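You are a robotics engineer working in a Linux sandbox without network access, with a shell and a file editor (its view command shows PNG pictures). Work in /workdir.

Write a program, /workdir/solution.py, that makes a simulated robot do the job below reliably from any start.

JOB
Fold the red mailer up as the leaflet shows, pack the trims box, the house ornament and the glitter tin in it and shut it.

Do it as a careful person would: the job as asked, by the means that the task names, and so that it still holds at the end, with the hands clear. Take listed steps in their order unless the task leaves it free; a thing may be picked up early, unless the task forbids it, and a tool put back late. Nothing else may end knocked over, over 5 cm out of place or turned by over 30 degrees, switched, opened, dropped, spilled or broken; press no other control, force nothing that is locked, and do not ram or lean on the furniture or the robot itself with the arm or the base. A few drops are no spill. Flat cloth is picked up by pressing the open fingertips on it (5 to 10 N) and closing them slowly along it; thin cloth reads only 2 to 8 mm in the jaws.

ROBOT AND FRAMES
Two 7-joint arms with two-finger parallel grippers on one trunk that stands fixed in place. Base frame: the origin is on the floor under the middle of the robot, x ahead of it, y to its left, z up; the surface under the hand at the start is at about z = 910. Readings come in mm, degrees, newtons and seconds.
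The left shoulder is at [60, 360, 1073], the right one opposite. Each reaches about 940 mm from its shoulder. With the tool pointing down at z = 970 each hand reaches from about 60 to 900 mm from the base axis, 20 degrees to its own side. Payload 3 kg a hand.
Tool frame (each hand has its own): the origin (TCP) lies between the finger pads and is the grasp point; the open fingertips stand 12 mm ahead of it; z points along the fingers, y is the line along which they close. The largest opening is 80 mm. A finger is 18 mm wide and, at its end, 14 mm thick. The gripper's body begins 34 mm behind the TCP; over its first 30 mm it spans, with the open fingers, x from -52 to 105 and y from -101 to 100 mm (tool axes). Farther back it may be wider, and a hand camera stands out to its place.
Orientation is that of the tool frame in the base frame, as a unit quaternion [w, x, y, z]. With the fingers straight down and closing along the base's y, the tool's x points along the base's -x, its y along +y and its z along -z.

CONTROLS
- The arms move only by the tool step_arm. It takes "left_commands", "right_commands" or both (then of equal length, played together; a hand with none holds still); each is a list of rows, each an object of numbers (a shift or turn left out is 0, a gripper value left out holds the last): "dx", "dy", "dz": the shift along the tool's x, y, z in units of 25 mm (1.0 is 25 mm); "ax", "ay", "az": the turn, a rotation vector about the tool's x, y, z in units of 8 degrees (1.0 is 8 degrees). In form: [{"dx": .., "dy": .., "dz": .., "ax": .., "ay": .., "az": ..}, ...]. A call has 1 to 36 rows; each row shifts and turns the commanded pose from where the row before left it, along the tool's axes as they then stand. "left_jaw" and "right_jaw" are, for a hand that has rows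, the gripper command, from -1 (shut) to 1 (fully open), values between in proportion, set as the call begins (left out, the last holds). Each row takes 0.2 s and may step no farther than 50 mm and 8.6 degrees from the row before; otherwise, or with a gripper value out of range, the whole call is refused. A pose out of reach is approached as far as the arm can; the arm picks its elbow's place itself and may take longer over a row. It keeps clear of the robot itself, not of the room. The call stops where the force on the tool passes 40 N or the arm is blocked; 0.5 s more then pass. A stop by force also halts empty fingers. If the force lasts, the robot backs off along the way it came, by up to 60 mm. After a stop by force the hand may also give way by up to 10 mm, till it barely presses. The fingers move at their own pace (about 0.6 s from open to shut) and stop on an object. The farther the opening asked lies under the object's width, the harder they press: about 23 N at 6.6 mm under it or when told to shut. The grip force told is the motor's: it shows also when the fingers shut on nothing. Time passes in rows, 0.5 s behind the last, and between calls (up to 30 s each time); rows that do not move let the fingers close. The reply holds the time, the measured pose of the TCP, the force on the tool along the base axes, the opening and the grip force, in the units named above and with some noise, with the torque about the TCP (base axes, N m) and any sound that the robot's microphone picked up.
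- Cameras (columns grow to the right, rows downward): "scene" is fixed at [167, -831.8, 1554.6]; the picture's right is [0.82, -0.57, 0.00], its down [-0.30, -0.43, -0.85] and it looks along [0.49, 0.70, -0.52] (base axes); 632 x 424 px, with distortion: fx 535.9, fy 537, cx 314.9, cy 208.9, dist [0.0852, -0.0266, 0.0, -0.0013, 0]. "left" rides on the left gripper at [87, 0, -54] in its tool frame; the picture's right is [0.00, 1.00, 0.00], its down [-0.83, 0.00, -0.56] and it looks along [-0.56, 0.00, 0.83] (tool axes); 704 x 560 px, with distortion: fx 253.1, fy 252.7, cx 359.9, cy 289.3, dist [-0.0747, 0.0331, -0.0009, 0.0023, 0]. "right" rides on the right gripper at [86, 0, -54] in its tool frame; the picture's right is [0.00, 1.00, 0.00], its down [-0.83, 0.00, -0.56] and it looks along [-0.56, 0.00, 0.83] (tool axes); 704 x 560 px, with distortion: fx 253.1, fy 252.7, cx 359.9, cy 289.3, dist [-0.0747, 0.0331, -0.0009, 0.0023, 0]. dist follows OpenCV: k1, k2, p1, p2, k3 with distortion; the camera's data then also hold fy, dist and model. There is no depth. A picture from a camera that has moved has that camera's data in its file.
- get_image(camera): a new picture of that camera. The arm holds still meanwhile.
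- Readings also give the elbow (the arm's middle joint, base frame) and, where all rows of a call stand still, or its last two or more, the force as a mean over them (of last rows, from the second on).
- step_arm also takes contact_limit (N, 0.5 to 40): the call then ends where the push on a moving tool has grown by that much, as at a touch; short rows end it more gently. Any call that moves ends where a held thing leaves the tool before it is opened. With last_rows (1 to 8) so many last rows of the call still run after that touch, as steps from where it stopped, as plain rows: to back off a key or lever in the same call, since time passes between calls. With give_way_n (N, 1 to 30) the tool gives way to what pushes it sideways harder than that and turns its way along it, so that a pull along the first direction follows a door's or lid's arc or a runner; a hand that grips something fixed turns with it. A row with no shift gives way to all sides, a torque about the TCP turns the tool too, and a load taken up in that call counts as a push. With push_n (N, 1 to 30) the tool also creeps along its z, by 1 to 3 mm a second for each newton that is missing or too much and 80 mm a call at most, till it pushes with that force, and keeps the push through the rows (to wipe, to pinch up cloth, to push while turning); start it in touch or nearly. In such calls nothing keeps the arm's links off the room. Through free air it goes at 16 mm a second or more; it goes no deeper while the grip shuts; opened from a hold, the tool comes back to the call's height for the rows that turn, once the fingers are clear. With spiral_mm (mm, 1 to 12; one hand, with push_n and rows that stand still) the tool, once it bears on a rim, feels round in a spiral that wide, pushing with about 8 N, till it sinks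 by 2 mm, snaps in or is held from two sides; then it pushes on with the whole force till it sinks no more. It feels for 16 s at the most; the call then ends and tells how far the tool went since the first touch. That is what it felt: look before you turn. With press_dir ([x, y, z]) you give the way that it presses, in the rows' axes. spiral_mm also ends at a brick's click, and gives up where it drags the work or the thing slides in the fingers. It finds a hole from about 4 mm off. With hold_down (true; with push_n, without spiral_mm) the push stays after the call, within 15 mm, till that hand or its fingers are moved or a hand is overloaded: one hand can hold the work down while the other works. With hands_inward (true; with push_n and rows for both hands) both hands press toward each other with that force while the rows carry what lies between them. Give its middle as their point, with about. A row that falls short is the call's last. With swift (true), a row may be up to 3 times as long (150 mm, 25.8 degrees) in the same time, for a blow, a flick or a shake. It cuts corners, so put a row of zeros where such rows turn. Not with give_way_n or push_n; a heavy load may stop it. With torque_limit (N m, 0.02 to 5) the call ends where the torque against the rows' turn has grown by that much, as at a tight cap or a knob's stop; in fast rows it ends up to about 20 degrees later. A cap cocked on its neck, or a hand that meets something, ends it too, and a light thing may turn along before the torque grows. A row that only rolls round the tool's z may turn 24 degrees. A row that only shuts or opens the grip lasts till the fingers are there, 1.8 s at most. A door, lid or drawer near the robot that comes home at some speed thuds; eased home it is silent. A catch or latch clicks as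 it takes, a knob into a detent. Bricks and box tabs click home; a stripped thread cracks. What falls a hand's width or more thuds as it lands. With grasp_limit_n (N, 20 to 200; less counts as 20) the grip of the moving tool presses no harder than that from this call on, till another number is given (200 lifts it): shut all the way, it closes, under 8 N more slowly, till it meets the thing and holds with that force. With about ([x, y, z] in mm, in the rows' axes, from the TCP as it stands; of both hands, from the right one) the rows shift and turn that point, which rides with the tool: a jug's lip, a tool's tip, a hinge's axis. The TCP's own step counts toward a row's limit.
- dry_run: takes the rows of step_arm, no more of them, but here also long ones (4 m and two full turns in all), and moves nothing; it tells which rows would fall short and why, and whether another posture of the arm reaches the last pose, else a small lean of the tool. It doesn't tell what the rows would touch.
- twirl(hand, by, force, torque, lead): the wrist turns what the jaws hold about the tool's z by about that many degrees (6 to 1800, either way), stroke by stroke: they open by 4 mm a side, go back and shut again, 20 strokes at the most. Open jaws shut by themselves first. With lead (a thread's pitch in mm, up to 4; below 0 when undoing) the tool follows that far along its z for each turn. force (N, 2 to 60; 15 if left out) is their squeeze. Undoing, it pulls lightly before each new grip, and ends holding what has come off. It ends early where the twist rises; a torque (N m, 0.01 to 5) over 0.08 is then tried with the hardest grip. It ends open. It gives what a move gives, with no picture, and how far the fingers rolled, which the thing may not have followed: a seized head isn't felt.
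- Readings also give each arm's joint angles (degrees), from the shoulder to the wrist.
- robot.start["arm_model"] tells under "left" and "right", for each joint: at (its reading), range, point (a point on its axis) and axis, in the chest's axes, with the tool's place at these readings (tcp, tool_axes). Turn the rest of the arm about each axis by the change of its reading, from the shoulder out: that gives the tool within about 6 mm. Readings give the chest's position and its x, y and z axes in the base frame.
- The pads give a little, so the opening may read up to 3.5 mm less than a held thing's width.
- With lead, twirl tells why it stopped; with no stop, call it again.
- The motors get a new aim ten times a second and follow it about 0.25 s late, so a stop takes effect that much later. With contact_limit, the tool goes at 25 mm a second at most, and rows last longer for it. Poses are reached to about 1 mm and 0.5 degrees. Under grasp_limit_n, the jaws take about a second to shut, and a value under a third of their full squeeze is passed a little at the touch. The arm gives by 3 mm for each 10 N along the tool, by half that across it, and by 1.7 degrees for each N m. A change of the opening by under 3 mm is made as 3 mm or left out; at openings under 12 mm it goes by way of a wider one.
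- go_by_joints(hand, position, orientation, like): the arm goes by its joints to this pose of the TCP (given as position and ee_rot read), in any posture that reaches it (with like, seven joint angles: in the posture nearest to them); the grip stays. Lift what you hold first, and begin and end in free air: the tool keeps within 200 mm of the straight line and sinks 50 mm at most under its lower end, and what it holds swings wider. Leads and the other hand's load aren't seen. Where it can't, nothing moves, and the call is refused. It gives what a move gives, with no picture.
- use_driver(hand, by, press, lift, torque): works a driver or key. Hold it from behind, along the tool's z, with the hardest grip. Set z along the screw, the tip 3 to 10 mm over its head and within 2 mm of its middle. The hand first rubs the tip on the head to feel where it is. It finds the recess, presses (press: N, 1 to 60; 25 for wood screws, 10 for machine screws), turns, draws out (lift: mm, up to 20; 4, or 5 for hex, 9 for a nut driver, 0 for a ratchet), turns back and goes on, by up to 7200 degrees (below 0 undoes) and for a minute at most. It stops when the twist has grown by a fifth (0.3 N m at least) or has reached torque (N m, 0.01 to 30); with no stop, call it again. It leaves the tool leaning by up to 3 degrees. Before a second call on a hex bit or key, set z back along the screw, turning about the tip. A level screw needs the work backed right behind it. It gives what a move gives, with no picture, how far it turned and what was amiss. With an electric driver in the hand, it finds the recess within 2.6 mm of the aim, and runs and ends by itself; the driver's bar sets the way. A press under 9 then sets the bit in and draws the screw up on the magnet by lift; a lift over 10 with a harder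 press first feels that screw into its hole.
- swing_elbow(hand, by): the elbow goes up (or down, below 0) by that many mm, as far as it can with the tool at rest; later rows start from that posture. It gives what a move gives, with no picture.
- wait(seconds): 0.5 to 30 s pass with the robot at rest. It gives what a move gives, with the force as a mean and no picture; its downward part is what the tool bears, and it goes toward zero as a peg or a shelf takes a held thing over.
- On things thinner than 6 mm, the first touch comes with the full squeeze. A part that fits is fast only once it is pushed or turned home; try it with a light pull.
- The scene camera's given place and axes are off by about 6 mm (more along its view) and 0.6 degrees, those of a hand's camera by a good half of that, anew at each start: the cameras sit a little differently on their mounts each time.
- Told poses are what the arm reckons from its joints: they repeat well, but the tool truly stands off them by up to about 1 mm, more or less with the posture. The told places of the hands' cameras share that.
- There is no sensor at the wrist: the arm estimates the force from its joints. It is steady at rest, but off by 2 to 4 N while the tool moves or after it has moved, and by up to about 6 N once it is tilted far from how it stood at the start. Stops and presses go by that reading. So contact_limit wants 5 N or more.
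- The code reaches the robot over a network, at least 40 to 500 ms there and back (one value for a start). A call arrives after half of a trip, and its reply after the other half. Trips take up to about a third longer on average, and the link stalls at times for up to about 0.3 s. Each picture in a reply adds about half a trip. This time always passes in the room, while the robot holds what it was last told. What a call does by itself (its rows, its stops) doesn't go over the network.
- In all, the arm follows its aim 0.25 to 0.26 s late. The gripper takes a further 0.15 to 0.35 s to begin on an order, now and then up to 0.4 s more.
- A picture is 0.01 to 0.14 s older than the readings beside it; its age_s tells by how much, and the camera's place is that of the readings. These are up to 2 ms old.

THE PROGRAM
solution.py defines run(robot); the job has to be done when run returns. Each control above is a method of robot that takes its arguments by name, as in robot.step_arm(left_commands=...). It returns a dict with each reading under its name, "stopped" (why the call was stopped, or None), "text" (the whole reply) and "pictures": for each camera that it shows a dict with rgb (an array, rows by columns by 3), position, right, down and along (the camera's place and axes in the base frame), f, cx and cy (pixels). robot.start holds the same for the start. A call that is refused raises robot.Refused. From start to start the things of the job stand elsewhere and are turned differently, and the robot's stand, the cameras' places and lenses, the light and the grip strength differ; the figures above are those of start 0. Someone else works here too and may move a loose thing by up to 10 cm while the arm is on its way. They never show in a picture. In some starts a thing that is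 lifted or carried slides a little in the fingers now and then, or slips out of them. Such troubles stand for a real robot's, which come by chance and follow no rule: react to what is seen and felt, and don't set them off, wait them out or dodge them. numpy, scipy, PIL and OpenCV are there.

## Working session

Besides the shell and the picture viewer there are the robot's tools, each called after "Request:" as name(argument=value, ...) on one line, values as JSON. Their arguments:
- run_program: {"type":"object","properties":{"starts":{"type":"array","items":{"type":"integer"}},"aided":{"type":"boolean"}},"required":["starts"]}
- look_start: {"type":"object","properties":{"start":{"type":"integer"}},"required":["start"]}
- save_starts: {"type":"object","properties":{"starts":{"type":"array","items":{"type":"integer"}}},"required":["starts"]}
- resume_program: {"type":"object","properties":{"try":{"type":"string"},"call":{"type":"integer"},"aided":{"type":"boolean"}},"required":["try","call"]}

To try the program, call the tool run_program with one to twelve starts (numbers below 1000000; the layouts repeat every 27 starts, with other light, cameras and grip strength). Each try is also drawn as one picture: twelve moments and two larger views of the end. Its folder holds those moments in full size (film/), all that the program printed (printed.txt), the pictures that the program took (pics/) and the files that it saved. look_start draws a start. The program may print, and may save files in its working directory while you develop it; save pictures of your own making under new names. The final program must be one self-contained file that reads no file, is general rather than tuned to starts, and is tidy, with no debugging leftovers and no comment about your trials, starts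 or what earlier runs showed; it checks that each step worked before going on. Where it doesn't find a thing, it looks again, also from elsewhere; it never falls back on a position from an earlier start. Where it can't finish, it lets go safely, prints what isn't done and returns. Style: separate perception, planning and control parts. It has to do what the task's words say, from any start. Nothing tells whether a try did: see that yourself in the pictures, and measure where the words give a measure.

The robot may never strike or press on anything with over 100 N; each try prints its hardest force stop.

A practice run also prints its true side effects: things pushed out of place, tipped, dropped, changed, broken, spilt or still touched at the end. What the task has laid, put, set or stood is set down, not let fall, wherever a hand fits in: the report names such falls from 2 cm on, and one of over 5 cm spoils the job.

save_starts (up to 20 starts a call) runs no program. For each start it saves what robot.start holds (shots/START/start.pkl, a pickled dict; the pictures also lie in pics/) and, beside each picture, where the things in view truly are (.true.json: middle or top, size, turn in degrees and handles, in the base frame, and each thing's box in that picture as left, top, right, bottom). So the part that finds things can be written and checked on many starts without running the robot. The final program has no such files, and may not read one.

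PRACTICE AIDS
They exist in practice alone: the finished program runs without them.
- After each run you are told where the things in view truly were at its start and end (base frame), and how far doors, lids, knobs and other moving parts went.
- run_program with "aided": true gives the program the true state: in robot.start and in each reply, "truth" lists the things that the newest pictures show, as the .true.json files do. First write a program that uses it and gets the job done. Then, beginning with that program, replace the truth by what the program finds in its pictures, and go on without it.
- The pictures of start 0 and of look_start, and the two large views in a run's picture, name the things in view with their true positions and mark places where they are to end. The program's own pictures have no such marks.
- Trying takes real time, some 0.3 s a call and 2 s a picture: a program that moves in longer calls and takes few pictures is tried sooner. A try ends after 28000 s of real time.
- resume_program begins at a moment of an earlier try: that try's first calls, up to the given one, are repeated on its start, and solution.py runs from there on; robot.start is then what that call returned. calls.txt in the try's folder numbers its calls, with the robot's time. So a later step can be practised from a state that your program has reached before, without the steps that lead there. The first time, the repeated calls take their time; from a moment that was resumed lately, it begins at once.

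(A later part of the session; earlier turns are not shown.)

```bash
cd /workdir && cat src/p3_things.py src/p3_world.py src/p4_poses.py
```

```text
def top_colours(name, x, y):
    """How a thing that lies on the dark counter looks from above, at these places on it."""
    white = (225, 225, 225)
    if name == "trims box":
        layers = [(True, (55, 105, 65)), ((y > -10) & (np.abs(x) < (32 - y) * 0.345), white),
                  ((np.abs(x) < 19) & (np.abs(y + 24.5) < 4), (105, 145, 115))]
    elif name == "house ornament":
        column, row = np.abs(np.abs(x) - 13.7) < 7, np.abs(wrap(y - 3, 28.3)) < 7
        layers = [(True, (70, 70, 75)), (column | row, (125, 125, 125)), (column & row, white),
                  ((np.abs(x) < 5.5) & (y < -12), (150, 55, 60)),
                  ((np.abs(x) < 5.5) & (np.abs(y - 8) < 5.5), (215, 185, 100))]
    else:
        radius, angle = np.hypot(x, y), np.abs(wrap(bearing(x, y), 60))
        out, aside = radius * cos(angle), radius * sin(angle)
        twigs = (aside < 4) & ((np.abs(out - aside - 9) < 1) | (np.abs(out - aside - 13) < 0.7))
        layers = [(True, (55, 85, 160)), ((radius < 18) & ((aside < 0.9) | twigs), white)]
    colours = np.full((*x.shape, 3), 50, np.float32)
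    for where, colour in layers:
        colours[where & (depth_in(THINGS[name], x, y) > 0)] = colour
    return colours


def depth_in(outline, x, y):
    """How far places lie inside a convex, counter-clockwise outline."""
    outline = np.array(outline, float)
    sides = np.roll(outline, -1, 0) - outline
    sides /= np.linalg.norm(sides, axis=1, keepdims=True)
    return np.min([dx * (y - b) - dy * (x - a) for (a, b), (dx, dy) in zip(outline, sides)], 0)


def features(rgb):
    """Brightness and, weighted more, two colour differences."""
    return (rgb @ np.array([[0.33, 1.5, -0.5], [0.33, -1.5, -0.5], [0.33, 0, 1]])).astype(np.float32)


def detail(view, points, state):
    """How many pixels of the view a square mm of a level face at the points fills."""
    to_eye = view.pose(state)[:3, 3] - points
    return view.focal.prod() * np.maximum(to_eye[..., 2], 0) / np.linalg.norm(to_eye, axis=-1) ** 3


def search_things(views, state, names, grid, z):
    """Looks for the things' tops at that height. Gives the likeliest poses of each thing's foot."""
    points, blend, weights = grid.points(z), 0, 1e-9
    for view in views:
        pixels = view.project(points, state)
        weight = (sample(view.shown, pixels) * detail(view, points, state) ** 2)[..., None]
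        blend, weights = blend + weight * sample(view.rgb, pixels), weights + weight
    seen = cv2.GaussianBlur(features(blend / weights), (0, 0), 2 / grid.cell)
    patch = Grid((-16 * grid.cell, 17 * grid.cell), (-16 * grid.cell, 17 * grid.cell), grid.cell)
    found = {}
    for name in names:
        yaws, scores = np.arange(0, 60 if name == "glitter tin" else 360, 12), []
        for yaw in yaws:
            x, y, _ = np.moveaxis(apply(turn("z", -yaw), patch.points(0)), -1, 0)
            pattern = cv2.GaussianBlur(features(top_colours(name, x, y)), (0, 0), 2 / grid.cell)
            mask = np.float32(depth_in(THINGS[name], x, y) > -7)
            pattern = (pattern - pattern[mask > 0].mean(0)) * mask[..., None]
            sums, squares = (cv2.filter2D(image, -1, mask) for image in (seen, seen ** 2))
            spread = np.sqrt(np.maximum(squares - sums ** 2 / mask.sum(), 0).sum(-1) + 100 * mask.sum())
            match = sum(cv2.filter2D(seen[..., k], -1, pattern[..., k]) for k in range(3))
            scores.append(match / spread / np.linalg.norm(pattern))
        best = np.max(scores, 0)
        peaks = np.argwhere(best == ndimage.maximum_filter(best, int(30 / grid.cell)))
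        peaks = peaks[np.argsort(-best[tuple(peaks.T)])[:3]]
        found[name] = [flat_pose(*grid.place(peak), z - THING_HEIGHT,
                                 yaws[np.argmax([score[tuple(peak)] for score in scores])]) for peak in peaks]
    return found


def fit_thing(views, state, name, pose, spread=(10, 10, 0, 0, 0, 15)):
    """Fits a thing's pose to the views, as freely as the spread (three shifts, three turns) says.
    Gives the pose and how well its top matches, from 0 to 1."""
    grid = Grid((-42, 42.1), (-42, 42.1), 0.5)
    inside = depth_in(THINGS[name], grid.x, grid.y)[::3, ::3] > 2
    points = grid.points(THING_HEIGHT)[::3, ::3][inside]
    pattern = cv2.GaussianBlur(features(top_colours(name, grid.x, grid.y)), (0, 0), 2.4)[::3, ::3][inside]

    def standard(values):
        values = values - values.mean(0)
        return values.ravel() / np.sqrt((values ** 2).sum(1).mean() + 25)

    def moved(change):
        values = [change.get(k, 0.0) for k in range(6)]
        return pose @ make_pose(values[:3], Rotation.from_rotvec(values[3:], True).as_matrix())

    def pairs(change):
        for view, use in usable:
            pixels = view.project(apply(moved(change), points[use]), state)
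            yield standard(features(sample(view.rgb, pixels))), standard(pattern[use])

    def misses(change):
        return np.concatenate([seen - wanted for seen, wanted in pairs(change)])

    usable = [(view, sample(view.shown, view.project(apply(pose, points), state)) > 0.99) for view in views]
    usable = [(view, use) for view, use in usable if use.mean() > 0.5]
    sharpness = [detail(view, pose[:3, 3], state) * use.mean() ** 4 for view, use in usable]
    usable = [pair for pair, sharp in zip(usable, sharpness) if sharp > max(sharpness) / 3]
    if not usable:
        return pose, 0.0
    spread = {k: value for k, value in enumerate(spread) if value}
    change = prior = dict.fromkeys(spread, 0.0)
    for _ in range(9):
        change, _ = solve(misses, change, prior, spread, 1.5, nudge=0.4)
    return moved(change), max(np.corrcoef(*pair)[0, 1] for pair in pairs(change))


def bare_counter(view, state):
    """Which pixels have the colour of the counter round the mailer, and which are also smooth."""
    ring = apply(mailer_pose(state), [(280 * cos(a), 70 + 260 * sin(a), 0) for a in range(0, 360, 3)])
    ring = view.project(ring, state)
    colours = sample(view.rgb, ring)[sample(view.shown, ring) > 0.99]
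    if len(colours) < 15:
        return np.zeros((2, *view.shown.shape), np.float32)
    level = colours.mean(1)
    relative = (view.rgb + 10) / (np.median(colours[level <= np.percentile(level, 70)], 0) + 10)
    plain = (relative.max(-1) < 1.9) & (np.ptp(relative, axis=-1) < 0.22 * relative.mean(-1))
    shade = np.log(relative.mean(-1))
    rough = np.abs(cv2.GaussianBlur(shade, (0, 0), 0.8) - cv2.GaussianBlur(shade, (0, 0), 3))
    smooth = cv2.GaussianBlur(rough, (0, 0), 3) < 0.02
    return np.float32([plain * view.shown, (plain & smooth) * view.shown])


def find_counter_edge(views, state):
    """The counter's front edge as (x at y = 0, x per y), or None. Seen from over the counter it is
    a long line of change, with bare counter behind it, that keeps its place from view to view."""
    grid = Grid((200, 760), (-400, 520), 2.0)
    slopes = np.arange(-0.06, 0.061, 0.003)
    lines = 0
    for view in views:
        pixels = grid.pixels(view, state["z"], state)
        colours = np.log(cv2.GaussianBlur(sample(view.rgb, pixels), (7, 1), 0) + 15)
        change = np.minimum(np.linalg.norm(np.gradient(colours, axis=0), axis=-1), 0.2)
        blank = cv2.dilate(sample(view.red, pixels), np.ones((9, 9))) > 0.5
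        plain = sample(bare_counter(view, state)[0], pixels)
        foreign = sample(view.shown, pixels) * (1 - plain) * ~blank
        behind = np.roll(cv2.blur(plain, (1, 9)), -8, 0) * (1 - np.roll(cv2.blur(foreign, (1, 61)), -34, 0)) ** 2
        change *= (sample(view.shown, pixels) > 0.99) & ~blank & (grid.x < view.pose(state)[0, 3] - 10)
        change *= behind * np.minimum(detail(view, grid.points(state["z"]), state), 0.5)
        shears = [np.array([[1, 0, 0], [k, 1, k * grid.corner[1] / grid.cell]]) for k in slopes]
        sums = np.array([cv2.warpAffine(change, shear, change.shape[::-1],
                                        flags=cv2.WARP_INVERSE_MAP + cv2.INTER_LINEAR).sum(1) for shear in shears])
        lines = lines + np.sqrt(np.maximum(sums - ndimage.median_filter(sums, (1, 15)), 0) + 0.5) - np.sqrt(0.5)
    k, row = np.unravel_index(lines[:, 2:-2].argmax(), lines[:, 2:-2].shape)
    peak = lines[k, row:row + 5]
    if peak.max() < 2:
        return None
    return grid.corner[0] + grid.cell * np.average(row + np.arange(5), weights=peak ** 2), slopes[k]


LEVELS = np.array([3, 12, 24, 40, 60, 85, 110, 150, 200, 260])


def carve_heights(views, state, grid):
    """How high something may stand on each cell: all that no view sees through to bare counter."""
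    points = np.array([grid.points(state["z"] + level) for level in LEVELS])
    open_ground, free = np.zeros(grid.x.shape, bool), np.zeros(points.shape[:-1], bool)
    for view in views:
        plain, smooth = bare_counter(view, state)
        pixels = view.project(points, state)
        open_ground |= sample(cv2.erode(plain, np.ones((3, 3))), pixels[0]) > 0.99
        free |= sample(smooth, pixels) > 0.99
    open_ground |= ndimage.binary_dilation(grid.cover(blank_outlines(mailer_pose(state))))
    heights = np.concatenate([[0], LEVELS[1:], [500]])[np.cumprod(~free, 0).sum(0)]
    return np.where(ndimage.binary_dilation(~open_ground), heights, 0.0)


class World:
    """What is known of the mailer, the things and the cameras' mounts."""

    MOUNT_SPREAD = {key: size * (1.7 if camera == "scene" else 1) for camera, keys in MOUNT_KEYS.items()
                    for key, size in zip(keys, (3.5, 3.5, 4.5, 0.35, 0.35, 0.35))}

    def __init__(self, z):
        self.state = {**dict.fromkeys([*CREASES, *self.MOUNT_SPREAD, "x", "y", "yaw"], 0.0), "z": z}
        self.things = {}                         # name: the pose of its foot

    @property
    def mailer(self):
        return mailer_pose(self.state)

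    def expect(self, pose):
        self.state.update(x=pose[0, 3], y=pose[1, 3], yaw=yaw_of(pose))

    def calibrate(self, views, freedom=1.0):
        """Fits the cameras' mounts together with the flat blank. Tells whether all agrees."""
        spread = {key: size * freedom for key, size in self.MOUNT_SPREAD.items()}
        self.state, share = fit_mailer(views, self.state, {"x": 20, "y": 20, "yaw": 5, **spread})
        return share > 0.7

    def track(self, views, moved):
        """Fits the mailer to new views; moved: crease: the angle it should now have. Tells whether
        it was found."""
        prior = {**self.state, **moved}
        spread = {"x": 8, "y": 8, "yaw": 4, **{name: 8 if name in moved else 2 for name in CREASES}}
        state, share = fit_mailer(views, prior, spread)
        if share < 0.7:
            other, other_share = fit_mailer(views, self._search(views, prior, moved), spread)
            if other_share > share + 0.05:
                state, share = other, other_share
        self.state, self.share = (state if share > 0.45 else prior), share
        return share > 0.45

    def _search(self, views, state, moved):
        """The state that covers the red best, wherever the mailer is and however the folds went."""
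        overlap = Overlap(views)
        for reach in (24, 8):
            offsets = sorted(np.arange(-5, 6) * reach, key=abs)[:11 if reach > 8 else 5]
            state = overlap.scan(state, x=state["x"] + np.array(offsets), y=state["y"] + np.array(offsets))
            state = overlap.scan(state, yaw=state["yaw"] + np.array(offsets) / 4)
            for name, angle in moved.items():
                state = overlap.scan(state, **{name: sorted(range(-12, 112, 8), key=lambda a: abs(a - angle))})
        return state

    def find_things(self, views, names, height=0.0):
        """Searches the counter for things. Gives the names of those that were not found."""
        grid, z = Grid((350, 1020), (-600, 600), 3.0), self.state["z"] + height + THING_HEIGHT
        missing = []
        for name, guesses in search_things(views, self.state, names, grid, z).items():
            pose, match = max((fit_thing(views, self.state, name, guess) for guess in guesses), key=lambda fit: fit[1])
            if match > GOOD_MATCH[name]:
                self.things[name] = pose
            else:
                missing.append(name)
        return missing

    def track_thing(self, views, name):
        """Tells whether the thing was found again, at its last place or elsewhere."""
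        pose, match = fit_thing(views, self.state, name, self.things[name])
        if match > GOOD_MATCH[name]:
            self.things[name] = pose
            return True
        return not self.find_things(views, [name])


GOOD_MATCH = {"trims box": 0.82, "house ornament": 0.82, "glitter tin": 0.66}


# =================================================================================================
# Planning: tool poses in the mailer's frame, written for the right hand and the right side
# =================================================================================================

LOOKOUTS = (placed((160, -110, 235), downward(-45, 35)), placed((130, -130, 280), downward(-75, 25)))
LOBBY = (240, -110, 185)                         # a place where the hand can turn freely
FRONT_PAD = (-HALF_FINGER, 0, TIP)               # the fingertips' edge on the side without camera
REAR_PAD = (HALF_FINGER, 0, TIP)                 # and the one on the camera's side


def folded(*creases):
    """The move of the last panel in a chain of (crease, angle)."""
    pose = np.eye(4)
    for name, angle in creases:
        pose = pose @ crease_turn(name if name in PANELS else f"right {name}", angle)
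    return pose


def sweep(start, end, step):
    """Angles from the start to the end, no more than a step apart."""
    return np.linspace(start, end, int(np.ceil(abs(end - start) / step)) + 1)


def tipped(roll, pivot, pitch=0.0):
    """The mailer rolled up about the line u = pivot, and pitched up about its front crease."""
    return turn("y", roll * np.sign(pivot), (pivot, 0, 0)) @ turn("x", pitch, (0, FRONT_V, 0))


BASE_HOLD = placed((58, 25, CARD), downward(-90, -15), FRONT_PAD)
MIDDLE_HOLD = placed((30, -12, CARD), downward(-90, 2), REAR_PAD)
FLAP_HOLD = placed((205, 0, CARD), downward(0, 15), REAR_PAD)
TOP_HOLD = turn("y", -8, (96, 0, 70.9)) @ placed((96, 0, 70.9), pointing((-1, 0, 0), (0, 0, 1)), FRONT_PAD)

FRONT_FINGER = (HALF_FINGER, OPEN / 2, TIP)


def front_lift(angle, gap=0.0):
    """One open finger behind the front wall; while that lies flat, it comes from under the rim."""
    lean = np.interp(angle, (15, 60), (40, 3))
    slope, overlap = min(lean, 90 - angle), np.interp(angle, (15, 50), (15.5, 12.5))
    rim = apply(folded(("front", angle)), (80, FRONT_V - FRONT_HEIGHT, -gap))
    return placed(rim + overlap * np.array([0, sin(slope), -cos(slope)]),
                  turn("x", lean) @ downward(0, 25), FRONT_FINGER)


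def front_pinch(u, angle, height=34.0, pitch=0.0):
    """The front wall between the fingers, from above."""
    return folded(("front", angle - 90)) @ placed((u, FRONT_V, CARD / 2 + height), downward(0, pitch))


def wing_pinch(bend, lag=0.0, skew=5.0, v=183.0):
    """A wing between the fingers, from the side, in the lid's frame."""
    axes = turn("x", -lag) @ turn("z", skew) @ pointing((-1, 0, 0), (0, 1, 0))
    return folded(("wing", bend)) @ placed((113, v, CARD / 2), axes)


def lid_lever(angle):
    """One open finger, from the side, behind the wing of a lid that is in line with the back wall."""
    axes = turn("y", -9) @ turn("x", min(angle, 90)) @ wing_pinch(0)
    return placed(apply(folded(("back", angle)), (116, BACK_V + 121, 0)), axes, (-HALF_FINGER, OPEN / 2, 0))


def back_press(angle):
    """The shut fingers on the outside of the back wall."""
    return placed(apply(folded(("back", angle)), (30, BACK_V + 59, 0)), downward(90, 8), FRONT_PAD)


def back_ear_pinch(angle, wall, skew=38.0):
    axes = turn("z", -skew) @ pointing((0, -1, 0), (1, 0, 0))
    return folded(("back", wall), ("back ear", angle)) @ placed((137, 100, CARD / 2), axes)


def front_ear_pinch(angle, wall):
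    axes = pointing((0, 1, 0), (-1, 0, 0))
    return folded(("front", wall), ("front ear", angle)) @ placed((130, -100, CARD / 2), axes)


def ear_press(wall, angle):
    """The back of one open finger on the outside of the "front" or "back" wall's ear."""
    ear = folded((wall, 87), (f"{wall} ear", angle))
    if wall == "back":
        axes = downward(-90, np.interp(angle, (100, 150), (37, 42)), -10)
        return placed(apply(ear, (EAR_U + 28, BACK_V + 49, 0)), axes, (-HALF_FINGER, OPEN / 2 + FINGER, TIP))
    return placed(apply(ear, (EAR_U + 32, FRONT_V - 45, 0)), downward(-90, -3, -15),
                  (HALF_FINGER, OPEN / 2 + FINGER, TIP))


ROLL_OPENING = 50.0


def side_roll(angle):
    """The inner fingertip behind the side flap, whose end points that far round from the counter.
    Up to 90 degrees the whole flap rises; from there on its inner wall rolls in."""
    lean = np.interp(angle, (0, 55, 130, 180, 200), (55, 40, 40, 10, 0))
    axes = downward(-90, np.interp(angle, (70, 110), (0, 18)), -lean)
    v = np.interp(angle, (65, 100, 150, 200), (0, -18, -18, -7))
    if angle <= 90:
        finger = (np.interp(angle, (70, 90), (0, HALF_FINGER)), ROLL_OPENING / 2 + FINGER, TIP)
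        return placed(apply(folded(("outer", angle)), (OUTER_U + 122, v, 0)), axes, finger)
    hinge = flat_pose(OUTER_U - np.interp(angle, (90, 180), (0, 4)), v, 69.4, 0) @ turn("y", -angle)
    radius = np.interp(angle, (90, 125, 150, 180, 240), (52, 48, 35, 31, 45))
    finger = (HALF_FINGER, ROLL_OPENING / 2 + np.interp(angle + lean, (165, 185), (FINGER, 0)), TIP)
    return placed(apply(hinge, (radius, 0, -CARD / 2)), axes, finger)


def side_catch(roll, pivot, angle, gap):
    """The fingertip that far under the side flap of a mailer that is rolled up."""
    point = apply(tipped(roll, pivot) @ folded(("outer", angle)), (OUTER_U + 122, 0, -gap))
    return placed(point, side_roll(roll + angle), (0, ROLL_OPENING / 2 + FINGER, TIP))


def side_pinch(opening, z, pitch=9.0):
    """The rolled side wall between the fingers, the outer one on its outer face."""
    return placed((100.5 - opening / 2, -2.5, z), downward(-90, pitch))


def lid_prop(angle):
    """The shut fingers behind the top of the upright lid, which leans with the back wall."""
    return placed((35, BACK_V + CARD / 2 + 206 * cos(angle) / sin(angle), 207), downward(-90, 28), REAR_PAD)


def wing_press(angle):
    """The tip of one open finger on the outside of the wing of the upright lid."""
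    wing = folded(("back", np.interp(angle, (60, 120), (89.5, 87.5))),
                  ("lid", np.interp(angle, (0, 15, 60, 110, 170), (0, 4, 2, -3, -9))), ("wing", angle))
    axes = downward(-90, np.interp(angle, (0, 140), (0, 40)), -18)
    tip = np.array(corners((-HALF_FINGER, HALF_FINGER), (OPEN / 2, OPEN / 2 + FINGER), (TIP,)))
    stand_off = (apply(axes, tip - tip.mean(0)) @ wing[:3, 2]).max()
    point = apply(wing, (WING_U + np.interp(angle, (0, 90), (42, 36)), LID_V + 56, -stand_off))
    return placed(point, axes, tip.mean(0))


def tuck_fork(lid, angle, lead):
    """The tuck flap between the fingers, which lead its turn by that much."""
    axes = turn("x", lead) @ pointing((0, -1, 0), (1, 0, 0))
    return folded(("back", 89), ("lid", lid), ("tuck", angle)) @ placed((0, TUCK_V + 44, CARD / 2), axes)


def tuck_steer(lid):
    """The shut fingers on the tuck flap, which they fold in as they bring the lid down."""
    angle = np.interp(lid, (-2, 14, 28, 48, 58, 71), (38, 58, 80, 114, 115, 110))
    point = apply(folded(("back", 89), ("lid", lid), ("tuck", angle)), (-15, TUCK_V + 33, 0))
    return placed(point, downward(90, -np.interp(lid + angle, (45, 100, 170), (20, 35, 86))), FRONT_PAD)


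def lid_press(angle):
    """The shut fingers on top of the lid, near its front."""
    return placed(apply(folded(("back", 89), ("lid", angle)), (0, TUCK_V - 16, 0)), downward(90, -14), FRONT_PAD)


def fold_reached(pose, tool_point, wall):
    """How far the "front" or "back" wall is folded while that point of the tool presses on it."""
    _, v, z = apply(pose, tool_point)
    return bearing(v - BACK_V if wall == "back" else FRONT_V - v, z - CARD / 2) + 1.5


SLOTS = {"trims box": -1, "house ornament": 1, "glitter tin": 0}


def slot_pose(name):
    """Where a thing is let go. The hand is wider than the box, so it leans in for the outer two,
    which come to stand on their inner edges."""
    side = SLOTS[name]
    if not side:
        return shift(0, 3, 19.5)
    return turn("y", -20 * side, (29 * side, 0, CARD)) @ shift(54 * side, 3, CARD + 0.5)
```

```bash
cd /workdir && cat src/p4_room.py src/p5_control.py
```

```text
# =================================================================================================
# Planning: room for the work, for sliding the blank and for moving the things
# =================================================================================================

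EDGE_TO_BASE = 93.0                              # leaves the front wall's rim out over the edge
BLANK_MIDDLE = np.array([0, 55.0, 0])
SHOULDERS = {hand: np.array([60, -360 * side, 1073]) for hand, side in SIDES.items()}
WORK_SPACE = (                                   # (u, v, v, z): what the folding needs, from z up
    (242, -58, 58, 0), (176, -78, 78, 0), (148, -124, 205, 0), (86, -124, 290, 0),
    (425, -30, 60, 65), (310, -200, 210, 65), (240, -200, 260, 65))


def hand_points(opening):
    points = np.vstack([wire_points(part, 5) for part in hand_parts(opening)])
    return points[np.unique(np.round(points / (9, 9, 12)), axis=0, return_index=True)[1]]


def thing_points(name):
    """Points all over a thing's footprint."""
    return wire_points(np.array([(x, y, 0) for x, y in THINGS[name][::len(THINGS[name]) // 6 + 1]]), 7)


def work_space_points():
    points = [(a, b, z) for u, v0, v1, z in WORK_SPACE for a in sweep(-u, u, 14) for b in sweep(v0, v1, 14)]
    return np.array(points)


class Room:
    """The counter with its front edge and the heights of what stands on it."""

    def __init__(self, grid, heights, z, edge):
        self.grid, self.z, self.edge = grid, z, edge
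        self.heights = np.where(self.inland(grid.points(z)) > 24, heights, 0)
        self.distances = np.array([ndimage.distance_transform_edt(self.heights <= level) for level in LEVELS])

    def inland(self, points):
        """How far points lie behind the counter's edge."""
        return points[..., 0] - self.edge[0] - self.edge[1] * points[..., 1]

    def edge_pose(self, y, inland):
        """The pose of a mailer that faces the edge from that far behind it."""
        return flat_pose(self.edge[0] + self.edge[1] * y + inland, y, self.z, -90 - bearing(1, self.edge[1]))

    def footprint(self, name, pose):
        return self.grid.cover([apply(pose, [(x, y, 0) for x, y in THINGS[name]])])

    def without(self, things):
        """The room with the things, and their blurred borders in the map, taken out."""
        heights = self.heights.copy()
        for name, pose in things.items():
            heights[ndimage.distance_transform_edt(~self.footprint(name, pose)) * self.grid.cell < 22] = 0
        return Room(self.grid, heights, self.z, self.edge)

    def holding(self, things, state=None):
        """The room with the things, and the mailer in that state, put in."""
        heights = self.heights.copy()
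        for name, pose in things.items():
            heights = np.maximum(heights, self.footprint(name, pose) * THING_HEIGHT)
        for pose, (*_, outline) in zip(panel_poses(state) if state else [], PANELS.values()):
            points = apply(pose, [(u, v, CARD) for u, v in outline])
            heights = np.maximum(heights, self.grid.cover([points]) * (points[:, 2].max() - self.z))
        return Room(self.grid, heights, self.z, self.edge)

    def gaps(self, points):
        """For each point, the level distance to the nearest thing that reaches up to it."""
        level = np.maximum(np.searchsorted(LEVELS, points[..., 2] - self.z) - 1, 0)
        cell = np.clip(np.rint(self.grid.index(points)).astype(int), 0, np.array(self.heights.shape) - 1)
        return self.distances[level, cell[..., 0], cell[..., 1]] * self.grid.cell

    def clearance(self, poses, points):
        """The least gap round points that ride on each of the poses."""
        poses = np.array(poses)
        return self.gaps(points @ poses[:, :3, :3].transpose(0, 2, 1) + poses[:, None, :3, 3]).min(1)


def strain(hand, pose):
    """How awkward a tool pose is for the arm: 0 if easy, over 1 if likely out of its reach."""
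    arm = apply(pose, (0, 0, -WRIST)) - SHOULDERS[hand]
    azimuth = (lean_and_azimuth(pose, hand)[1] - bearing(arm[0], arm[1])) * -SIDES[hand]
    stretch = np.linalg.norm(arm) + 0.2 * max(arm[2] - 80, 0)
    return max(0, (stretch - 700) / 85, (380 - stretch) / 100, (abs(azimuth - 100) - 115) / 40)


def choose_work_pose(room, inland=EDGE_TO_BASE):
    """Where along the counter's edge the folding has the most room."""
    points = work_space_points()

    def cost(y):
        return np.log1p(np.exp(-room.gaps(apply(room.edge_pose(y, inland), points)) / 10).sum()) + abs(y - 70) / 100

    return room.edge_pose(min(range(0, 201, 5), key=cost), inland)


def plan_slide(room, start, goal):
    """The poses through which the flat blank is best slid, on the counter and clear of the rest."""
    rim = np.column_stack([RIMS.points, np.zeros(len(RIMS.points))])[RIMS.cut][::3]
    a, b = apply(start, BLANK_MIDDLE), apply(goal, BLANK_MIDDLE)
    swing = wrap(yaw_of(goal) - yaw_of(start))
    shares = sweep(0, 1, 1 / max(np.linalg.norm(b - a) / 12, abs(swing) / 3, 3))
    best = (np.inf, None)
    for bulge in itertools.product(range(-90, 91, 15), range(-120, 121, 20), (0,)):
        middles = a + np.outer(shares, b - a) + np.outer(np.minimum(1.5 * sin(180 * shares), 1), bulge)
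        poses = [flat_pose(*middle, yaw_of(start) + swing * share) @ shift(*-BLANK_MIDDLE)
                 for middle, share in zip(middles, shares)]
        cost = (np.maximum(20 - room.clearance(poses, rim), 0) ** 2).mean() + np.linalg.norm(bulge) / 8
        cost += (np.maximum(90 - room.inland(middles), 0) ** 2).mean()
        best = min(best, (cost, poses), key=lambda pair: pair[0])
    return best[1]


NOTCHES = (((144.3, -55.4), (1, -1)), ((144.3, 55.4), (1, 1)), ((82.3, 220.9), (1, 1)))


def notch_pose(notch, side, azimuth, gap):
    """The shut fingers standing that far from both rims of an inner corner of the blank."""
    corner, out = np.array(NOTCHES[notch])
    half = np.abs(downward(azimuth)[:2, :2]) @ (HALF_FINGER, FINGER)
    u, v = corner + out * (half + gap)
    return placed((u * side, v, 0), downward(azimuth), (0, 0, TIP))


def plan_strokes(room, path):
    """Ways to begin a slide with the blank caged between two fingers in opposite notches, the best
    first: (how many poses of the path it gets through, hand: (notch, side, azimuth))."""
    points = hand_points(0)
    points = points[points[:, 2] < 0]
    costs = {}
    for hand, notch, side, azimuth in itertools.product(SIDES, range(3), (1, -1), range(0, 360, 90)):
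        poses = [pose @ notch_pose(notch, side, azimuth, 0) for pose in path]
        cost = np.maximum([max(strain(hand, pose), strain(hand, raised(pose, 50))) for pose in poses],
                          1.2 - room.clearance(poses, points) / 25)
        costs[hand, notch, side, azimuth] = np.maximum.accumulate(cost), np.array(poses)[:, :3, 3]
    ways = []
    for (left, (left_cost, left_at)), (right, (right_cost, right_at)) in itertools.product(costs.items(), repeat=2):
        if (left[0], right[0]) == ("left", "right") and left[2] != right[2] and (left[1] == 0) != (right[1] == 0):
            crossing = np.maximum.accumulate(1 - (left_at[:, 1] - right_at[:, 1] - 60) / 120)
            cost = np.max([left_cost, right_cost, crossing], 0)
            count = np.count_nonzero(cost < 1)
            if count > 2:
                facing = sum(abs(wrap(yaw_of(path[count // 2]) + way[3] - 180)) for way in (left, right))
                merit = count / len(path) + 0.5 * (count == len(path)) - 0.3 * cost[count - 1] - facing / 2000
                ways.append((merit - 0.03 * (left[1] + right[1]), count, {"left": left[1:], "right": right[1:]}))
    return [way[1:] for way in sorted(ways, key=lambda way: -way[0])]


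GRASP_OPENING = 70.0


def plain_grasp(name, azimuth):
    """The grasp, in the thing's frame, with which it can be put into the box."""
    return placed((0, -5 * (name == "house ornament"), 8), downward(azimuth, 7), (0, 0, TIP))


def grasp_choices(name, plain):
    """(cost, grasp in the thing's frame) of the plain grasps, or of all."""
    round_thing = name == "glitter tin"
    for end in range(0, 360, 15) if round_thing else (-90, 90):
        yield 0.0, plain_grasp(name, end)
        skews = (0,) if round_thing else (0, -12, 12, -24, 24)
        for skew, pitch, roll in [] if plain else itertools.product(skews, (0, -15, 20, 35), (0, -8, 8)):
            height = 2 + HALF_FINGER * abs(sin(pitch)) + (GRASP_OPENING / 2 + FINGER) * abs(sin(roll))
            point = (0, -5 * (name == "house ornament"), height)
            yield (0.1 + abs(skew) / 40 + abs(pitch) / 120 + abs(roll) / 14,
                   placed(point, downward(end + skew, pitch, roll), (0, 0, TIP)))


def way_down(pose):
    """The poses through which the hand comes down to a grasp or a release."""
    return [raised(backed(pose, 50), 45), raised(backed(pose, 20), 12), pose]


def awkwardness(room, hand, pose, points):
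    """The cost of working in a pose, from its strain and its clearance; over 3 it is no option."""
    poses = way_down(pose)
    worst, gap = max(strain(hand, each) for each in poses), room.clearance(poses, points).min()
    return np.inf if worst > 1.15 or gap < 5 else worst ** 2 + max(30 - gap, 0) ** 2 / 350


def plan_grasps(room, name, pose, plain):
    """(hand, grasp in the thing's frame) of the grasps that have room, the best first."""
    points = hand_points(GRASP_OPENING)
    ways = [(cost + awkwardness(room, hand, pose @ grasp, points) + abs(wrap(yaw_of(pose @ grasp) - 180)) / 600
             + 0.3 * (hand == "left"), hand, grasp) for cost, grasp in grasp_choices(name, plain)
            for hand, side in SIDES.items() if side * (pose[1, 3] - 120) < 100]
    return [way[1:] for way in sorted(ways, key=lambda way: way[0]) if way[0] < 3]


def plan_parking(room, later, taken, name, pose, hand, grasp):
    """Poses to set a thing down in, the best first. room: as it is now; later: as it will be when
    the thing is fetched; taken: a Room in which the places that have to stay free stand high."""
    points, foot = hand_points(GRASP_OPENING), thing_points(name)
    spots = [room.edge_pose(y, inland) @ turn("z", yaw) for inland in range(60, 420, 20)
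             for y in range(-420, 560, 20) for yaw in range(0, 360, 45)]
    gaps = np.minimum(taken.clearance(spots, foot), room.clearance(spots, foot) - 8)
    ways = []
    for spot, gap in zip(spots, gaps):
        if gap > 8 and abs(wrap(yaw_of(spot @ grasp) - yaw_of(pose @ grasp))) < 120 and strain(hand, spot @ grasp) < 1:
            cost = awkwardness(room, hand, spot @ grasp, points)
            if cost < 3:
                cost += min(awkwardness(later, hand, spot @ plain_grasp(name, end), points) for end in (-90, 90))
                ways.append((cost + max(30 - gap, 0) / 25 + np.linalg.norm(spot[:2, 3] - pose[:2, 3]) / 400, spot))
    return [spot for cost, spot in sorted(ways, key=lambda way: way[0]) if cost < 5]


def plan_route(room, hand, start, end, points, detours=()):
    """A low way for the hand from start to end: up as far as it takes, and round by a detour."""
    best = (np.inf, [end])
    for lift, detour in itertools.product((0, 35, 70, 110, 160, 220), (None, *detours)):
        height = min(start[2, 3], end[2, 3]) + lift
        marks = [start, end] if detour is None else [start, make_pose(detour, start), make_pose(detour, end), end]
        marks = [raised(mark, max(height - mark[2, 3], 0)) for mark in marks] + [end]
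        poses = [pose for a, b in zip([start, *marks], marks) for pose in between(a, b, hand, 25, 12)]
        cost = np.maximum(22 - room.clearance(poses, points), 0) ** 2 / 40
        cost = cost.sum() + 20 * max(0, max(strain(hand, mark) for mark in marks) - 0.9)
        best = min(best, (cost + lift / 100 + (detour is not None), marks), key=lambda pair: pair[0])
    return best[1]

# =================================================================================================
# Control
# =================================================================================================

class OutOfReach(Trouble):
    """The arm can't follow a path; nothing of its last part was moved."""


class LostGrip(Trouble):
    """What a hand held has left its fingers."""


def rotation_between(a, b):
    return Rotation.from_matrix(a[:3, :3].T @ b[:3, :3]).as_rotvec(degrees=True)


def lean_and_azimuth(pose, hand):
    """The hand's lean as a rotation vector, and its camera's azimuth within the wrist's range."""
    z = pose[:3, 2]
    axis = np.cross((0, 0, -1.0), z)
    size = np.linalg.norm(axis)
    lean = axis / max(size, 1e-9) * bearing(-z[2], size)
    x = Rotation.from_rotvec(-lean, degrees=True).apply(pose[:3, 0])
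    lowest = (-70 if hand == "left" else -290) - 60 * z[1]
    return lean, (bearing(x[0], x[1]) - lowest) % 360 + lowest


def between(a, b, hand, step, swing=7.5):
    """Poses from a to b, no more than a step and a swing apart, b included."""
    way, rotation = b[:3, 3] - a[:3, 3], rotation_between(a, b)
    angle = np.linalg.norm(rotation)
    if angle < 25:
        def axes(k):
            return a[:3, :3] @ Rotation.from_rotvec(rotation * k, degrees=True).as_matrix()
    else:
        (lean, azimuth), (end_lean, end_azimuth) = lean_and_azimuth(a, hand), lean_and_azimuth(b, hand)
        angle = abs(end_azimuth - azimuth) + np.linalg.norm(end_lean - lean)

        def axes(k):
            leaning = Rotation.from_rotvec(lean + (end_lean - lean) * k, degrees=True).as_matrix()
            return leaning @ downward(azimuth + (end_azimuth - azimuth) * k)[:3, :3]
    count = int(np.ceil(max(np.linalg.norm(way) / step, angle / swing, 0.5) - 1e-6))
    return [make_pose(a[:3, 3] + way * k, axes(k)) for k in np.arange(1, count + 1) / count]


def rows_along(poses):
    rows = []
    for a, b in zip(poses, poses[1:]):
        values = [*apply(inverse(a), b[:3, 3]) / 25, *rotation_between(a, b) / 8]
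        rows.append(dict(zip(("dx", "dy", "dz", "ax", "ay", "az"), map(float, values))))
    return rows


class Arms:
    """Moves the hands along base frame poses and keeps the newest readings."""

    ROWS = 36

    def __init__(self, robot):
        self.robot, self.reading = robot, robot.start
        self.aim = {hand: self.pose(hand) for hand in SIDES}
        self.asked = dict.fromkeys(SIDES, OPEN)
        self.leaning = {}                        # hand: how its aim was shifted to press straight
        self.trail = []                          # (poses, openings) that lead back to free air
        self.clicks = 0

    def pose(self, hand):
        quaternion = np.roll(self.reading[f"{hand}_ee_rot"], -1)
        return make_pose(self.reading[f"{hand}_position"], Rotation.from_quat(quaternion).as_matrix())

    def force(self, hand):
        return np.array(self.reading[f"{hand}_force"])

    def opening(self, hand):
        return self.reading[f"{hand}_gripper_width"]

    def view(self, camera, picture=None):
        if picture is None:
            reply = self.robot.get_image(camera=camera)
            self.clicks += "click" in self._heard(reply)
            picture = reply["pictures"][camera]
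        hands = {hand: (self.pose(hand), self.opening(hand), np.array(self.reading[f"{hand}_elbow"]))
                 for hand in SIDES}
        return View(camera, picture, hands)

    def reaches(self, paths):
        """Whether the arms can follow the paths, told without moving."""
        return self._in_reach({f"{hand}_commands": rows_along([self.aim[hand], *poses[:self.ROWS]])
                               for hand, poses in self._fill(paths, 120, 25).items()})

    def move(self, paths, jaws=None, step=40.0, settle=False, carrying=False, **options):
        """Moves each hand through its poses. jaws: the openings asked as the move begins.
        settle: the move ends in free air, where the aim can be set to the measured pose.
        Gives True if a contact_limit ended it."""
        ahead = self._fill(paths, step)
        openings = {f"{hand}_jaw": float(opening) * 2 / OPEN - 1 for hand, opening in (jaws or {}).items()}
        self.trail.append(({hand: [self.aim[hand]] for hand in paths}, dict(self.asked)))
        self.asked.update(jaws or {})
        while any(ahead.values()):
            commands = {f"{hand}_commands": rows_along([self.aim[hand], *poses[:self.ROWS]])
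                        for hand, poses in ahead.items()}
            length = max(sum(np.abs(list(row.values())).sum() for row in rows) for rows in commands.values())
            if length > 2.5 and not self._in_reach(commands):
                raise OutOfReach(f"a move of the {' and '.join(paths)} hand is out of reach")
            try:
                self.reading = self.robot.step_arm(**commands, **openings, **options)
            except self.robot.Refused as refusal:
                raise Trouble(f"a move was refused: {refusal}")
            self.clicks += "click" in self._heard(self.reading)
            stop = self.reading["stopped"]
            row = re.search(r"row (\d+)", stop or "")
            done = min(int(row.group(1)) - 1 if row else self.ROWS, len(next(iter(ahead.values()))) - bool(stop))
            for hand, poses in ahead.items():
                self.trail[-1][0][hand] += poses[:done]
                self.aim[hand] = self.trail[-1][0][hand][-1]
            ahead = {hand: poses[done:] for hand, poses in ahead.items()}
            if not stop:
                continue
            self.aim.update({hand: self.pose(hand) for hand in paths})
            if "held thing" not in stop:
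                if "contact_limit" in options and "passed its limit" not in stop:
                    return True
                raise Trouble(stop.split(";")[0])
            if carrying:
                raise LostGrip("the thing left the fingers")
            ahead = self._fill(ahead, step)
        if settle:
            self.aim.update({hand: self.pose(hand) for hand in paths})
        return False

    def set_jaws(self, hand, opening, rows=4):
        """Gives the fingers time to get to the opening or to meet something. Tells where they are."""
        self.move({hand: [self.aim[hand]] * rows}, {hand: opening})
        return self.opening(hand)

    def touch(self, hand, depth):
        """Feels its way down. Gives the fingertips' height at the touch, or None."""
        start = self.aim[hand]
        touched = self.move({hand: [raised(start, -depth)]}, step=1, contact_limit=6)
        height = apply(self.pose(hand), (0, 0, TIP))[2]
        self.move({hand: [raised(self.aim[hand], 8)]}, settle=True)
        return height if touched else None

    def press(self, hand, pose, force):
        """Presses down at the pose and stays so, without dragging what is under the fingers."""
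        self.move({hand: [raised(pose, 3)]})
        options = dict(push_n=force, press_dir=[float(-a) for a in pose[2, :3]], hold_down=True)
        self.leaning[hand] = np.zeros(3)
        self.move({hand: [self.aim[hand]] * 6}, **options)
        self.leaning[hand] = self.force(hand) * (0.3, 0.3, 0)
        self.move({hand: [shift(*self.leaning[hand]) @ self.aim[hand]] * 2}, **options)
        del self.trail[-2:]

    def ease_off(self, hand, height=20.0):
        """Ends a press."""
        start = shift(*-self.leaning.pop(hand)) @ self.aim[hand]
        try:
            self.move({hand: [raised(start, 9), raised(start, 9 + height)]}, step=3, settle=True)
        except Trouble:
            self.move({hand: [raised(self.aim[hand], height)]}, step=3, settle=True)
        self.trail.pop()

    def forget(self, hand):
        """The hand is in free air, so its way there need never be gone back."""
        for poses, _ in self.trail:
            poses.pop(hand, None)
        self.trail = [entry for entry in self.trail if entry[0]]

    def go_back(self):
        """Takes the hands back the way they came, opening them where they had closed."""
        for hand in list(self.leaning):
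            self.ease_off(hand)
        trail = list(self.trail)
        for poses, openings in reversed(trail):
            try:
                self.move({hand: path[::-1] for hand, path in poses.items()})
                for hand in poses:
                    if openings[hand] > self.asked[hand]:
                        self.set_jaws(hand, openings[hand])
            except Trouble:
                continue
        self.trail = []

    def _fill(self, paths, step, swing=7.5):
        """Equally long lists of poses, a row apart, that lead through the paths."""
        filled = {}
        for hand, path in paths.items():
            filled[hand] = [pose for a, b in zip([self.aim[hand], *path], path)
                            for pose in between(a, b, hand, step, swing)]
        count = max(map(len, filled.values()))
        return {hand: poses + poses[-1:] * (count - len(poses)) for hand, poses in filled.items()}

    def _in_reach(self, commands):
        try:
            return self.robot.dry_run(**commands)["text"].startswith("every row is in reach")
        except self.robot.Refused:
            return False

    @staticmethod
    def _heard(reply):
        return "".join(line for line in reply["text"].splitlines() if line.startswith("heard"))
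```

```bash
cd /workdir && cat src/p6_job.py
```

```text
# =================================================================================================
# The job
# =================================================================================================

OTHER = {"right": "left", "left": "right"}
SURVEY = ((0, 70, -100, 20, 240), (-40, 80, -160, 32, 230), (-40, 170, 115, -20, 250))


class Worker:
    """Looks and moves relative to the mailer. A left hand's poses are the right one's, mirrored."""

    def __init__(self, robot):
        self.arms, self.world = Arms(robot), World(910.0)
        self.room = self.work_pose = None

    def at(self, hand, pose):
        return self.world.mailer @ mirrored(pose, SIDES[hand])

    def go(self, hand, *poses, jaw=None, **options):
        self.arms.move({hand: [self.at(hand, pose) for pose in poses]},
                       None if jaw is None else {hand: jaw}, **options)

    def go_both(self, **paths):
        self.arms.move({hand: [self.at(hand, pose) for pose in poses] for hand, poses in paths.items()})

    def here(self, hand, measured=False):
        pose = self.arms.pose(hand) if measured else self.arms.aim[hand]
        return mirrored(inverse(self.world.mailer) @ pose, SIDES[hand])

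    def approach(self, hand, *poses, jaw):
        """From free air to the first pose, which the hand turns for in the lobby, and on."""
        self.go(hand, make_pose(LOBBY, poses[0]), jaw=jaw)
        self.arms.forget(hand)
        self.go(hand, *poses, settle=True)

    def retire(self, *hands, lookout=0):
        """From free air to the lookout."""
        for hand in hands:
            far = np.linalg.norm(self.here(hand)[:3, 3] - LOOKOUTS[0][:3, 3]) > 70
            self.go(hand, *[make_pose(LOBBY, self.here(hand))] * int(far), LOOKOUTS[lookout], LOOKOUTS[lookout])
            self.arms.forget(hand)

    def look(self, moved=None):
        """Brings the hands to their lookouts and measures the mailer."""
        for lookout, cameras in enumerate((SIDES, (*SIDES, "scene"))):
            self.retire(*SIDES, lookout=lookout)
            if self.world.track([self.arms.view(camera) for camera in cameras], moved or {}):
                return
        raise Trouble("the mailer isn't seen as it should be")

    def check_place(self, *hands):
        """Makes sure, just before a touch, that the mailer is still where it was measured."""
        before = dict(self.world.state)
        found = self.world.track([self.arms.view(hand) for hand in hands], {})
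        if found and np.linalg.norm(self.world.mailer[:3, 3] - mailer_pose(before)[:3, 3]) > 6:
            raise Trouble("the mailer has moved")
        self.world.state = before

    def shut_on_card(self, hand):
        if not 1.5 < self.arms.set_jaws(hand, 0) < 6:
            raise Trouble(f"the {hand} hand missed the card")

    def hold_front(self, hand, u, height=34.0, pitch=0.0):
        """Pinches the front wall. Gives the hand's pose."""
        pose = front_pinch(u, self.world.state["front"], height, pitch)
        self.approach(hand, raised(pose, 70), jaw=36)
        self.check_place(hand)
        self.go(hand, pose, settle=True)
        self.shut_on_card(hand)
        return pose

    def let_go(self, hand, opening=30.0, distance=60.0):
        self.arms.set_jaws(hand, opening, rows=3)
        self.go(hand, backed(self.here(hand), distance))

    def hold_down(self, hand, pose, force=25.0):
        self.arms.press(hand, self.at(hand, pose), force)

    def crease(self, hand, wall, pose_at, tool_point, angles, goal):
        """Presses a wall on through the angles till it is at the goal or resists. Gives the last."""
        for angle in angles:
            self.go(hand, pose_at(angle), pose_at(angle))
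            if fold_reached(self.here(hand, True), tool_point, wall) > goal or self.arms.force(hand)[2] > 20:
                break
        return angle

    def require(self, names, least, most=180):
        for name in names:
            if not least <= self.world.state[name] <= most:
                raise Trouble(f"the {name} stands at {self.world.state[name]:.0f} degrees")


class Layout(Worker):
    """Surveys the counter, moves the things about and lays the blank out at the counter's edge."""

    def overlook(self, row):
        """Both hands look at the flat blank from one of the survey's stations."""
        ahead, aside, azimuth, pitch, distance = SURVEY[row]
        x, y, z = np.clip(apply(self.world.mailer, BLANK_MIDDLE), (520, 0, 0), (640, 180, 2000))
        poses = {hand: placed((x + ahead, y - side * aside, z), downward(side * azimuth, pitch), (0, 0, distance))
                 for hand, side in SIDES.items()}
        self.arms.move({hand: [raised(self.arms.aim[hand], max(pose[2, 3] - self.arms.aim[hand][2, 3], 0) / 2),
                               pose, pose, pose] for hand, pose in poses.items()}, settle=True)
        self.arms.trail = []
        return [self.arms.view(hand) for hand in SIDES]

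    def survey(self):
        world = self.world
        first = [self.arms.view(*pair) for pair in self.arms.robot.start["pictures"].items()]
        world.state, _ = search_blank(first, world.state)
        views = [view for row in range(len(SURVEY)) for view in self.overlook(row)] + [self.arms.view("scene")]
        world.state, _ = search_blank(views, world.state)
        if not world.calibrate(views):
            raise Trouble("the flat blank wasn't found")
        edge = find_counter_edge(views + first, world.state)
        if edge is None:
            raise Trouble("the counter's edge wasn't found")
        for name in world.find_things(views, THINGS):
            views += self.seek(name)
        grid = Grid((300, 1200), (-700, 700), 8.0)
        heights = carve_heights(views + first, world.state, grid).repeat(2, 0).repeat(2, 1)
        fine = Grid(*[(start - 2, start - 2 + 4 * count) for start, count in zip(grid.corner, heights.shape)], 4.0)
        self.room = Room(fine, heights, world.state["z"], edge).without(world.things)
        self.work_pose = choose_work_pose(self.room)

    def seek(self, name):
        """Looks for a thing from above, here and there. Gives the views."""
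        views = []
        for hand, x, y in (("right", 600, -150), ("right", 720, -50), ("right", 520, -280), ("left", 620, 250)):
            self.stand_by(OTHER[hand])
            self.travel(hand, placed((x, y, self.world.state["z"] + 290), downward(180, 10)))
            views.append(self.arms.view(hand))
            if not self.world.find_things(views[-1:], [name]):
                return views
        raise Trouble(f"the {name} wasn't found")

    def stand_by(self, hand):
        self.travel(hand, placed((430, 60 - 330 * SIDES[hand], self.world.state["z"] + 280), downward(180)))

    def travel(self, hand, pose):
        """Up, over and down."""
        start, height = self.arms.aim[hand], max(self.arms.aim[hand][2, 3], pose[2, 3])
        self.arms.move({hand: [raised(start, (height - start[2, 3]) * 0.7), pose, pose]}, settle=True)
        self.arms.forget(hand)

    def look_at_blank(self):
        views = self.overlook(0)
        if not self.world.track(views, {}) or self.world.share < 0.7:
            views += self.overlook(1)
            self.world.state, _ = search_blank(views, self.world.state)
            if not self.world.track(views, {}):
                raise Trouble("the flat blank wasn't found")
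        self.world.state.update(dict.fromkeys(CREASES, 0.0))

    def room_for(self, name):
        """The room with the mailer and all other things in it."""
        others = {other: pose for other, pose in self.world.things.items() if other != name}
        return self.room.holding(others, self.world.state)

    def detours(self):
        return [apply(self.world.mailer, (u, LOBBY[1], LOBBY[2])) for u in (LOBBY[0], -LOBBY[0])]

    def pick_up(self, name, plain):
        """Takes a thing. Gives the hand and its pose in the thing's frame."""
        arms, things = self.arms, self.world.things
        for _ in range(4):
            room, planned = self.room_for(name), things[name]
            for hand, grasp in plan_grasps(room, name, planned, plain)[:12]:
                above = way_down(planned @ grasp)[0]
                route = plan_route(room, hand, arms.aim[hand], above, hand_points(GRASP_OPENING), self.detours())
                if arms.reaches({hand: route + way_down(planned @ grasp)}):
                    break
            else:
                raise OutOfReach(f"there is no room to take the {name}")
            self.stand_by(OTHER[hand])
            arms.move({hand: [*route, above]}, {hand: GRASP_OPENING}, settle=True)
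            if not self.world.track_thing([arms.view(hand)], name):
                self.seek(name)
            elif np.abs(apply(inverse(planned) @ things[name], thing_points(name)) - thing_points(name)).max() < 10:
                arms.move({hand: way_down(things[name] @ grasp)[1:2]}, settle=True)
                arms.move({hand: [things[name] @ grasp]}, step=8)
                if 44 < arms.set_jaws(hand, 0, rows=5) < 64:
                    arms.move({hand: [raised(arms.aim[hand], 10), way_down(arms.aim[hand])[1]]}, step=15, carrying=True)
                    return hand, grasp
                arms.set_jaws(hand, GRASP_OPENING)
                arms.move({hand: way_down(things[name] @ grasp)[::-1]})
        raise Trouble(f"the {name} could not be taken")

    def feel_load(self, hand, name, grasp):
        """The hand's pose in the frame of the thing that it holds, as its camera sees it."""
        if self.arms.opening(hand) < 44:
            raise LostGrip(f"the {name} left the fingers")
        tool = self.arms.pose(hand)
        pose, match = fit_thing([self.arms.view(hand)], self.world.state, name, tool @ inverse(grasp), (3, 6, 4, 8, 3, 8))
        return inverse(pose) @ tool if match > GOOD_MATCH[name] else grasp

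    def carry(self, hand, name, grasp, end):
        load = apply(inverse(grasp), thing_points(name) - (0, 0, 8))
        route = plan_route(self.room_for(name), hand, self.arms.aim[hand], end,
                           np.vstack([hand_points(50), load]), self.detours())
        self.arms.move({hand: [*route, end]}, step=25, carrying=True, settle=True)

    def taken_places(self, slide):
        """A room in which all that the slide and the folding need stands high."""
        grid = self.room.grid
        outlines = [outline for pose in slide for outline in blank_outlines(pose)]
        outlines += [apply(self.work_pose, [(-u, v0, 0), (u, v0, 0), (u, v1, 0), (-u, v1, 0)])
                     for u, v0, v1, z in WORK_SPACE if z < 30]
        return Room(grid, ndimage.binary_dilation(grid.cover(outlines), iterations=3) * 500, self.room.z, self.room.edge)

    def park(self, name, taken):
        """Sets a thing down where it is out of the way and easy to take."""
        hand, grasp = self.pick_up(name, plain=False)
        arms, things = self.arms, self.world.things
        boxed = {**self.world.state, **OPEN_BOX, "x": self.work_pose[0, 3], "y": self.work_pose[1, 3], "yaw": yaw_of(self.work_pose)}
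        later = self.room.holding({other: pose for other, pose in things.items() if other != name}, boxed)
        spots = plan_parking(self.room_for(name), later, taken, name, things[name], hand, grasp)
        spot = next((spot for spot in spots[:10] if arms.reaches({hand: way_down(spot @ grasp)})), things[name])
        self.carry(hand, name, grasp, way_down(spot @ grasp)[1])
        sunk = min(apply(inverse(self.feel_load(hand, name, grasp)) , thing_points(name)) @ (spot @ grasp)[2, :3] + (spot @ grasp)[2, 3]) - spot[2, 3]
        arms.move({hand: [raised(spot @ grasp, 1 - min(sunk, 0))] * 2}, step=8, carrying=True)
        arms.set_jaws(hand, GRASP_OPENING)
        things[name] = spot
        arms.move({hand: [*way_down(spot @ grasp)[1::-1], way_down(spot @ grasp)[0]]}, settle=True)
        arms.forget(hand)
        if not self.world.track_thing([arms.view(hand)], name):
            self.seek(name)

    def lay_out(self):
        """Clears the way and slides the blank till its front wall stands out over the edge."""
        for _ in range(12):
            off = inverse(self.work_pose) @ self.world.mailer
            if abs(off[0, 3]) < 8 and -8 < off[1, 3] < 3 and abs(yaw_of(off)) < 1.5:
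                return
            slide = plan_slide(self.room, self.world.mailer, self.work_pose)
            taken = self.taken_places(slide)
            gaps = {name: taken.clearance([pose], thing_points(name))[0] for name, pose in self.world.things.items()}
            if min(gaps.values()) < 4:
                self.park(min(gaps, key=gaps.get), taken)
            else:
                self.look_at_blank()
                self.slide(plan_slide(self.room, self.world.mailer, self.work_pose))
                self.look_at_blank()
        raise Trouble("the blank didn't get to the counter's edge")

    def slide(self, path):
        """Slides the blank along as much of the path as the hands can with one hold."""
        arms = self.arms

        def cage(poses, gap, height=0.0):
            return {hand: [raised(pose @ notch_pose(*notch, gap), height) for pose in poses]
                    for hand, notch in notches.items()}

        for count, notches in plan_strokes(self.room.holding(self.world.things), path)[:8]:
            trial = cage(path[:1], 8, 60)
            trial = {hand: trial[hand] + poses for hand, poses in cage([*path[:count:3], path[count - 1]], 0).items()}
            if arms.reaches(trial):
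                break
        else:
            raise OutOfReach("the blank can't be slid from where it lies")
        arms.move(cage(path[:1] * 3, 8, 60), dict.fromkeys(SIDES, 0), settle=True)
        self.check_place(*SIDES)
        arms.move(cage(path[:1], 8, 8), step=15, settle=True)
        arms.move(cage(path[:1], 8, 0.3), step=8)
        arms.move(cage(path[:1], 0.3, 0.3), step=3)
        arms.move(cage(path[:count], 0.3, 0.3))
        self.world.expect(path[count - 1])
        arms.move(cage([path[count - 1]], 5, 2))
        arms.trail = []
        arms.move(cage([path[count - 1]], 5, 60))


OPEN_BOX = {"front": 88, "back": 88, **{f"{side} {name}": 90 for side in SIDES
                                        for name in ("front ear", "back ear", "outer", "top", "inner")}}
```

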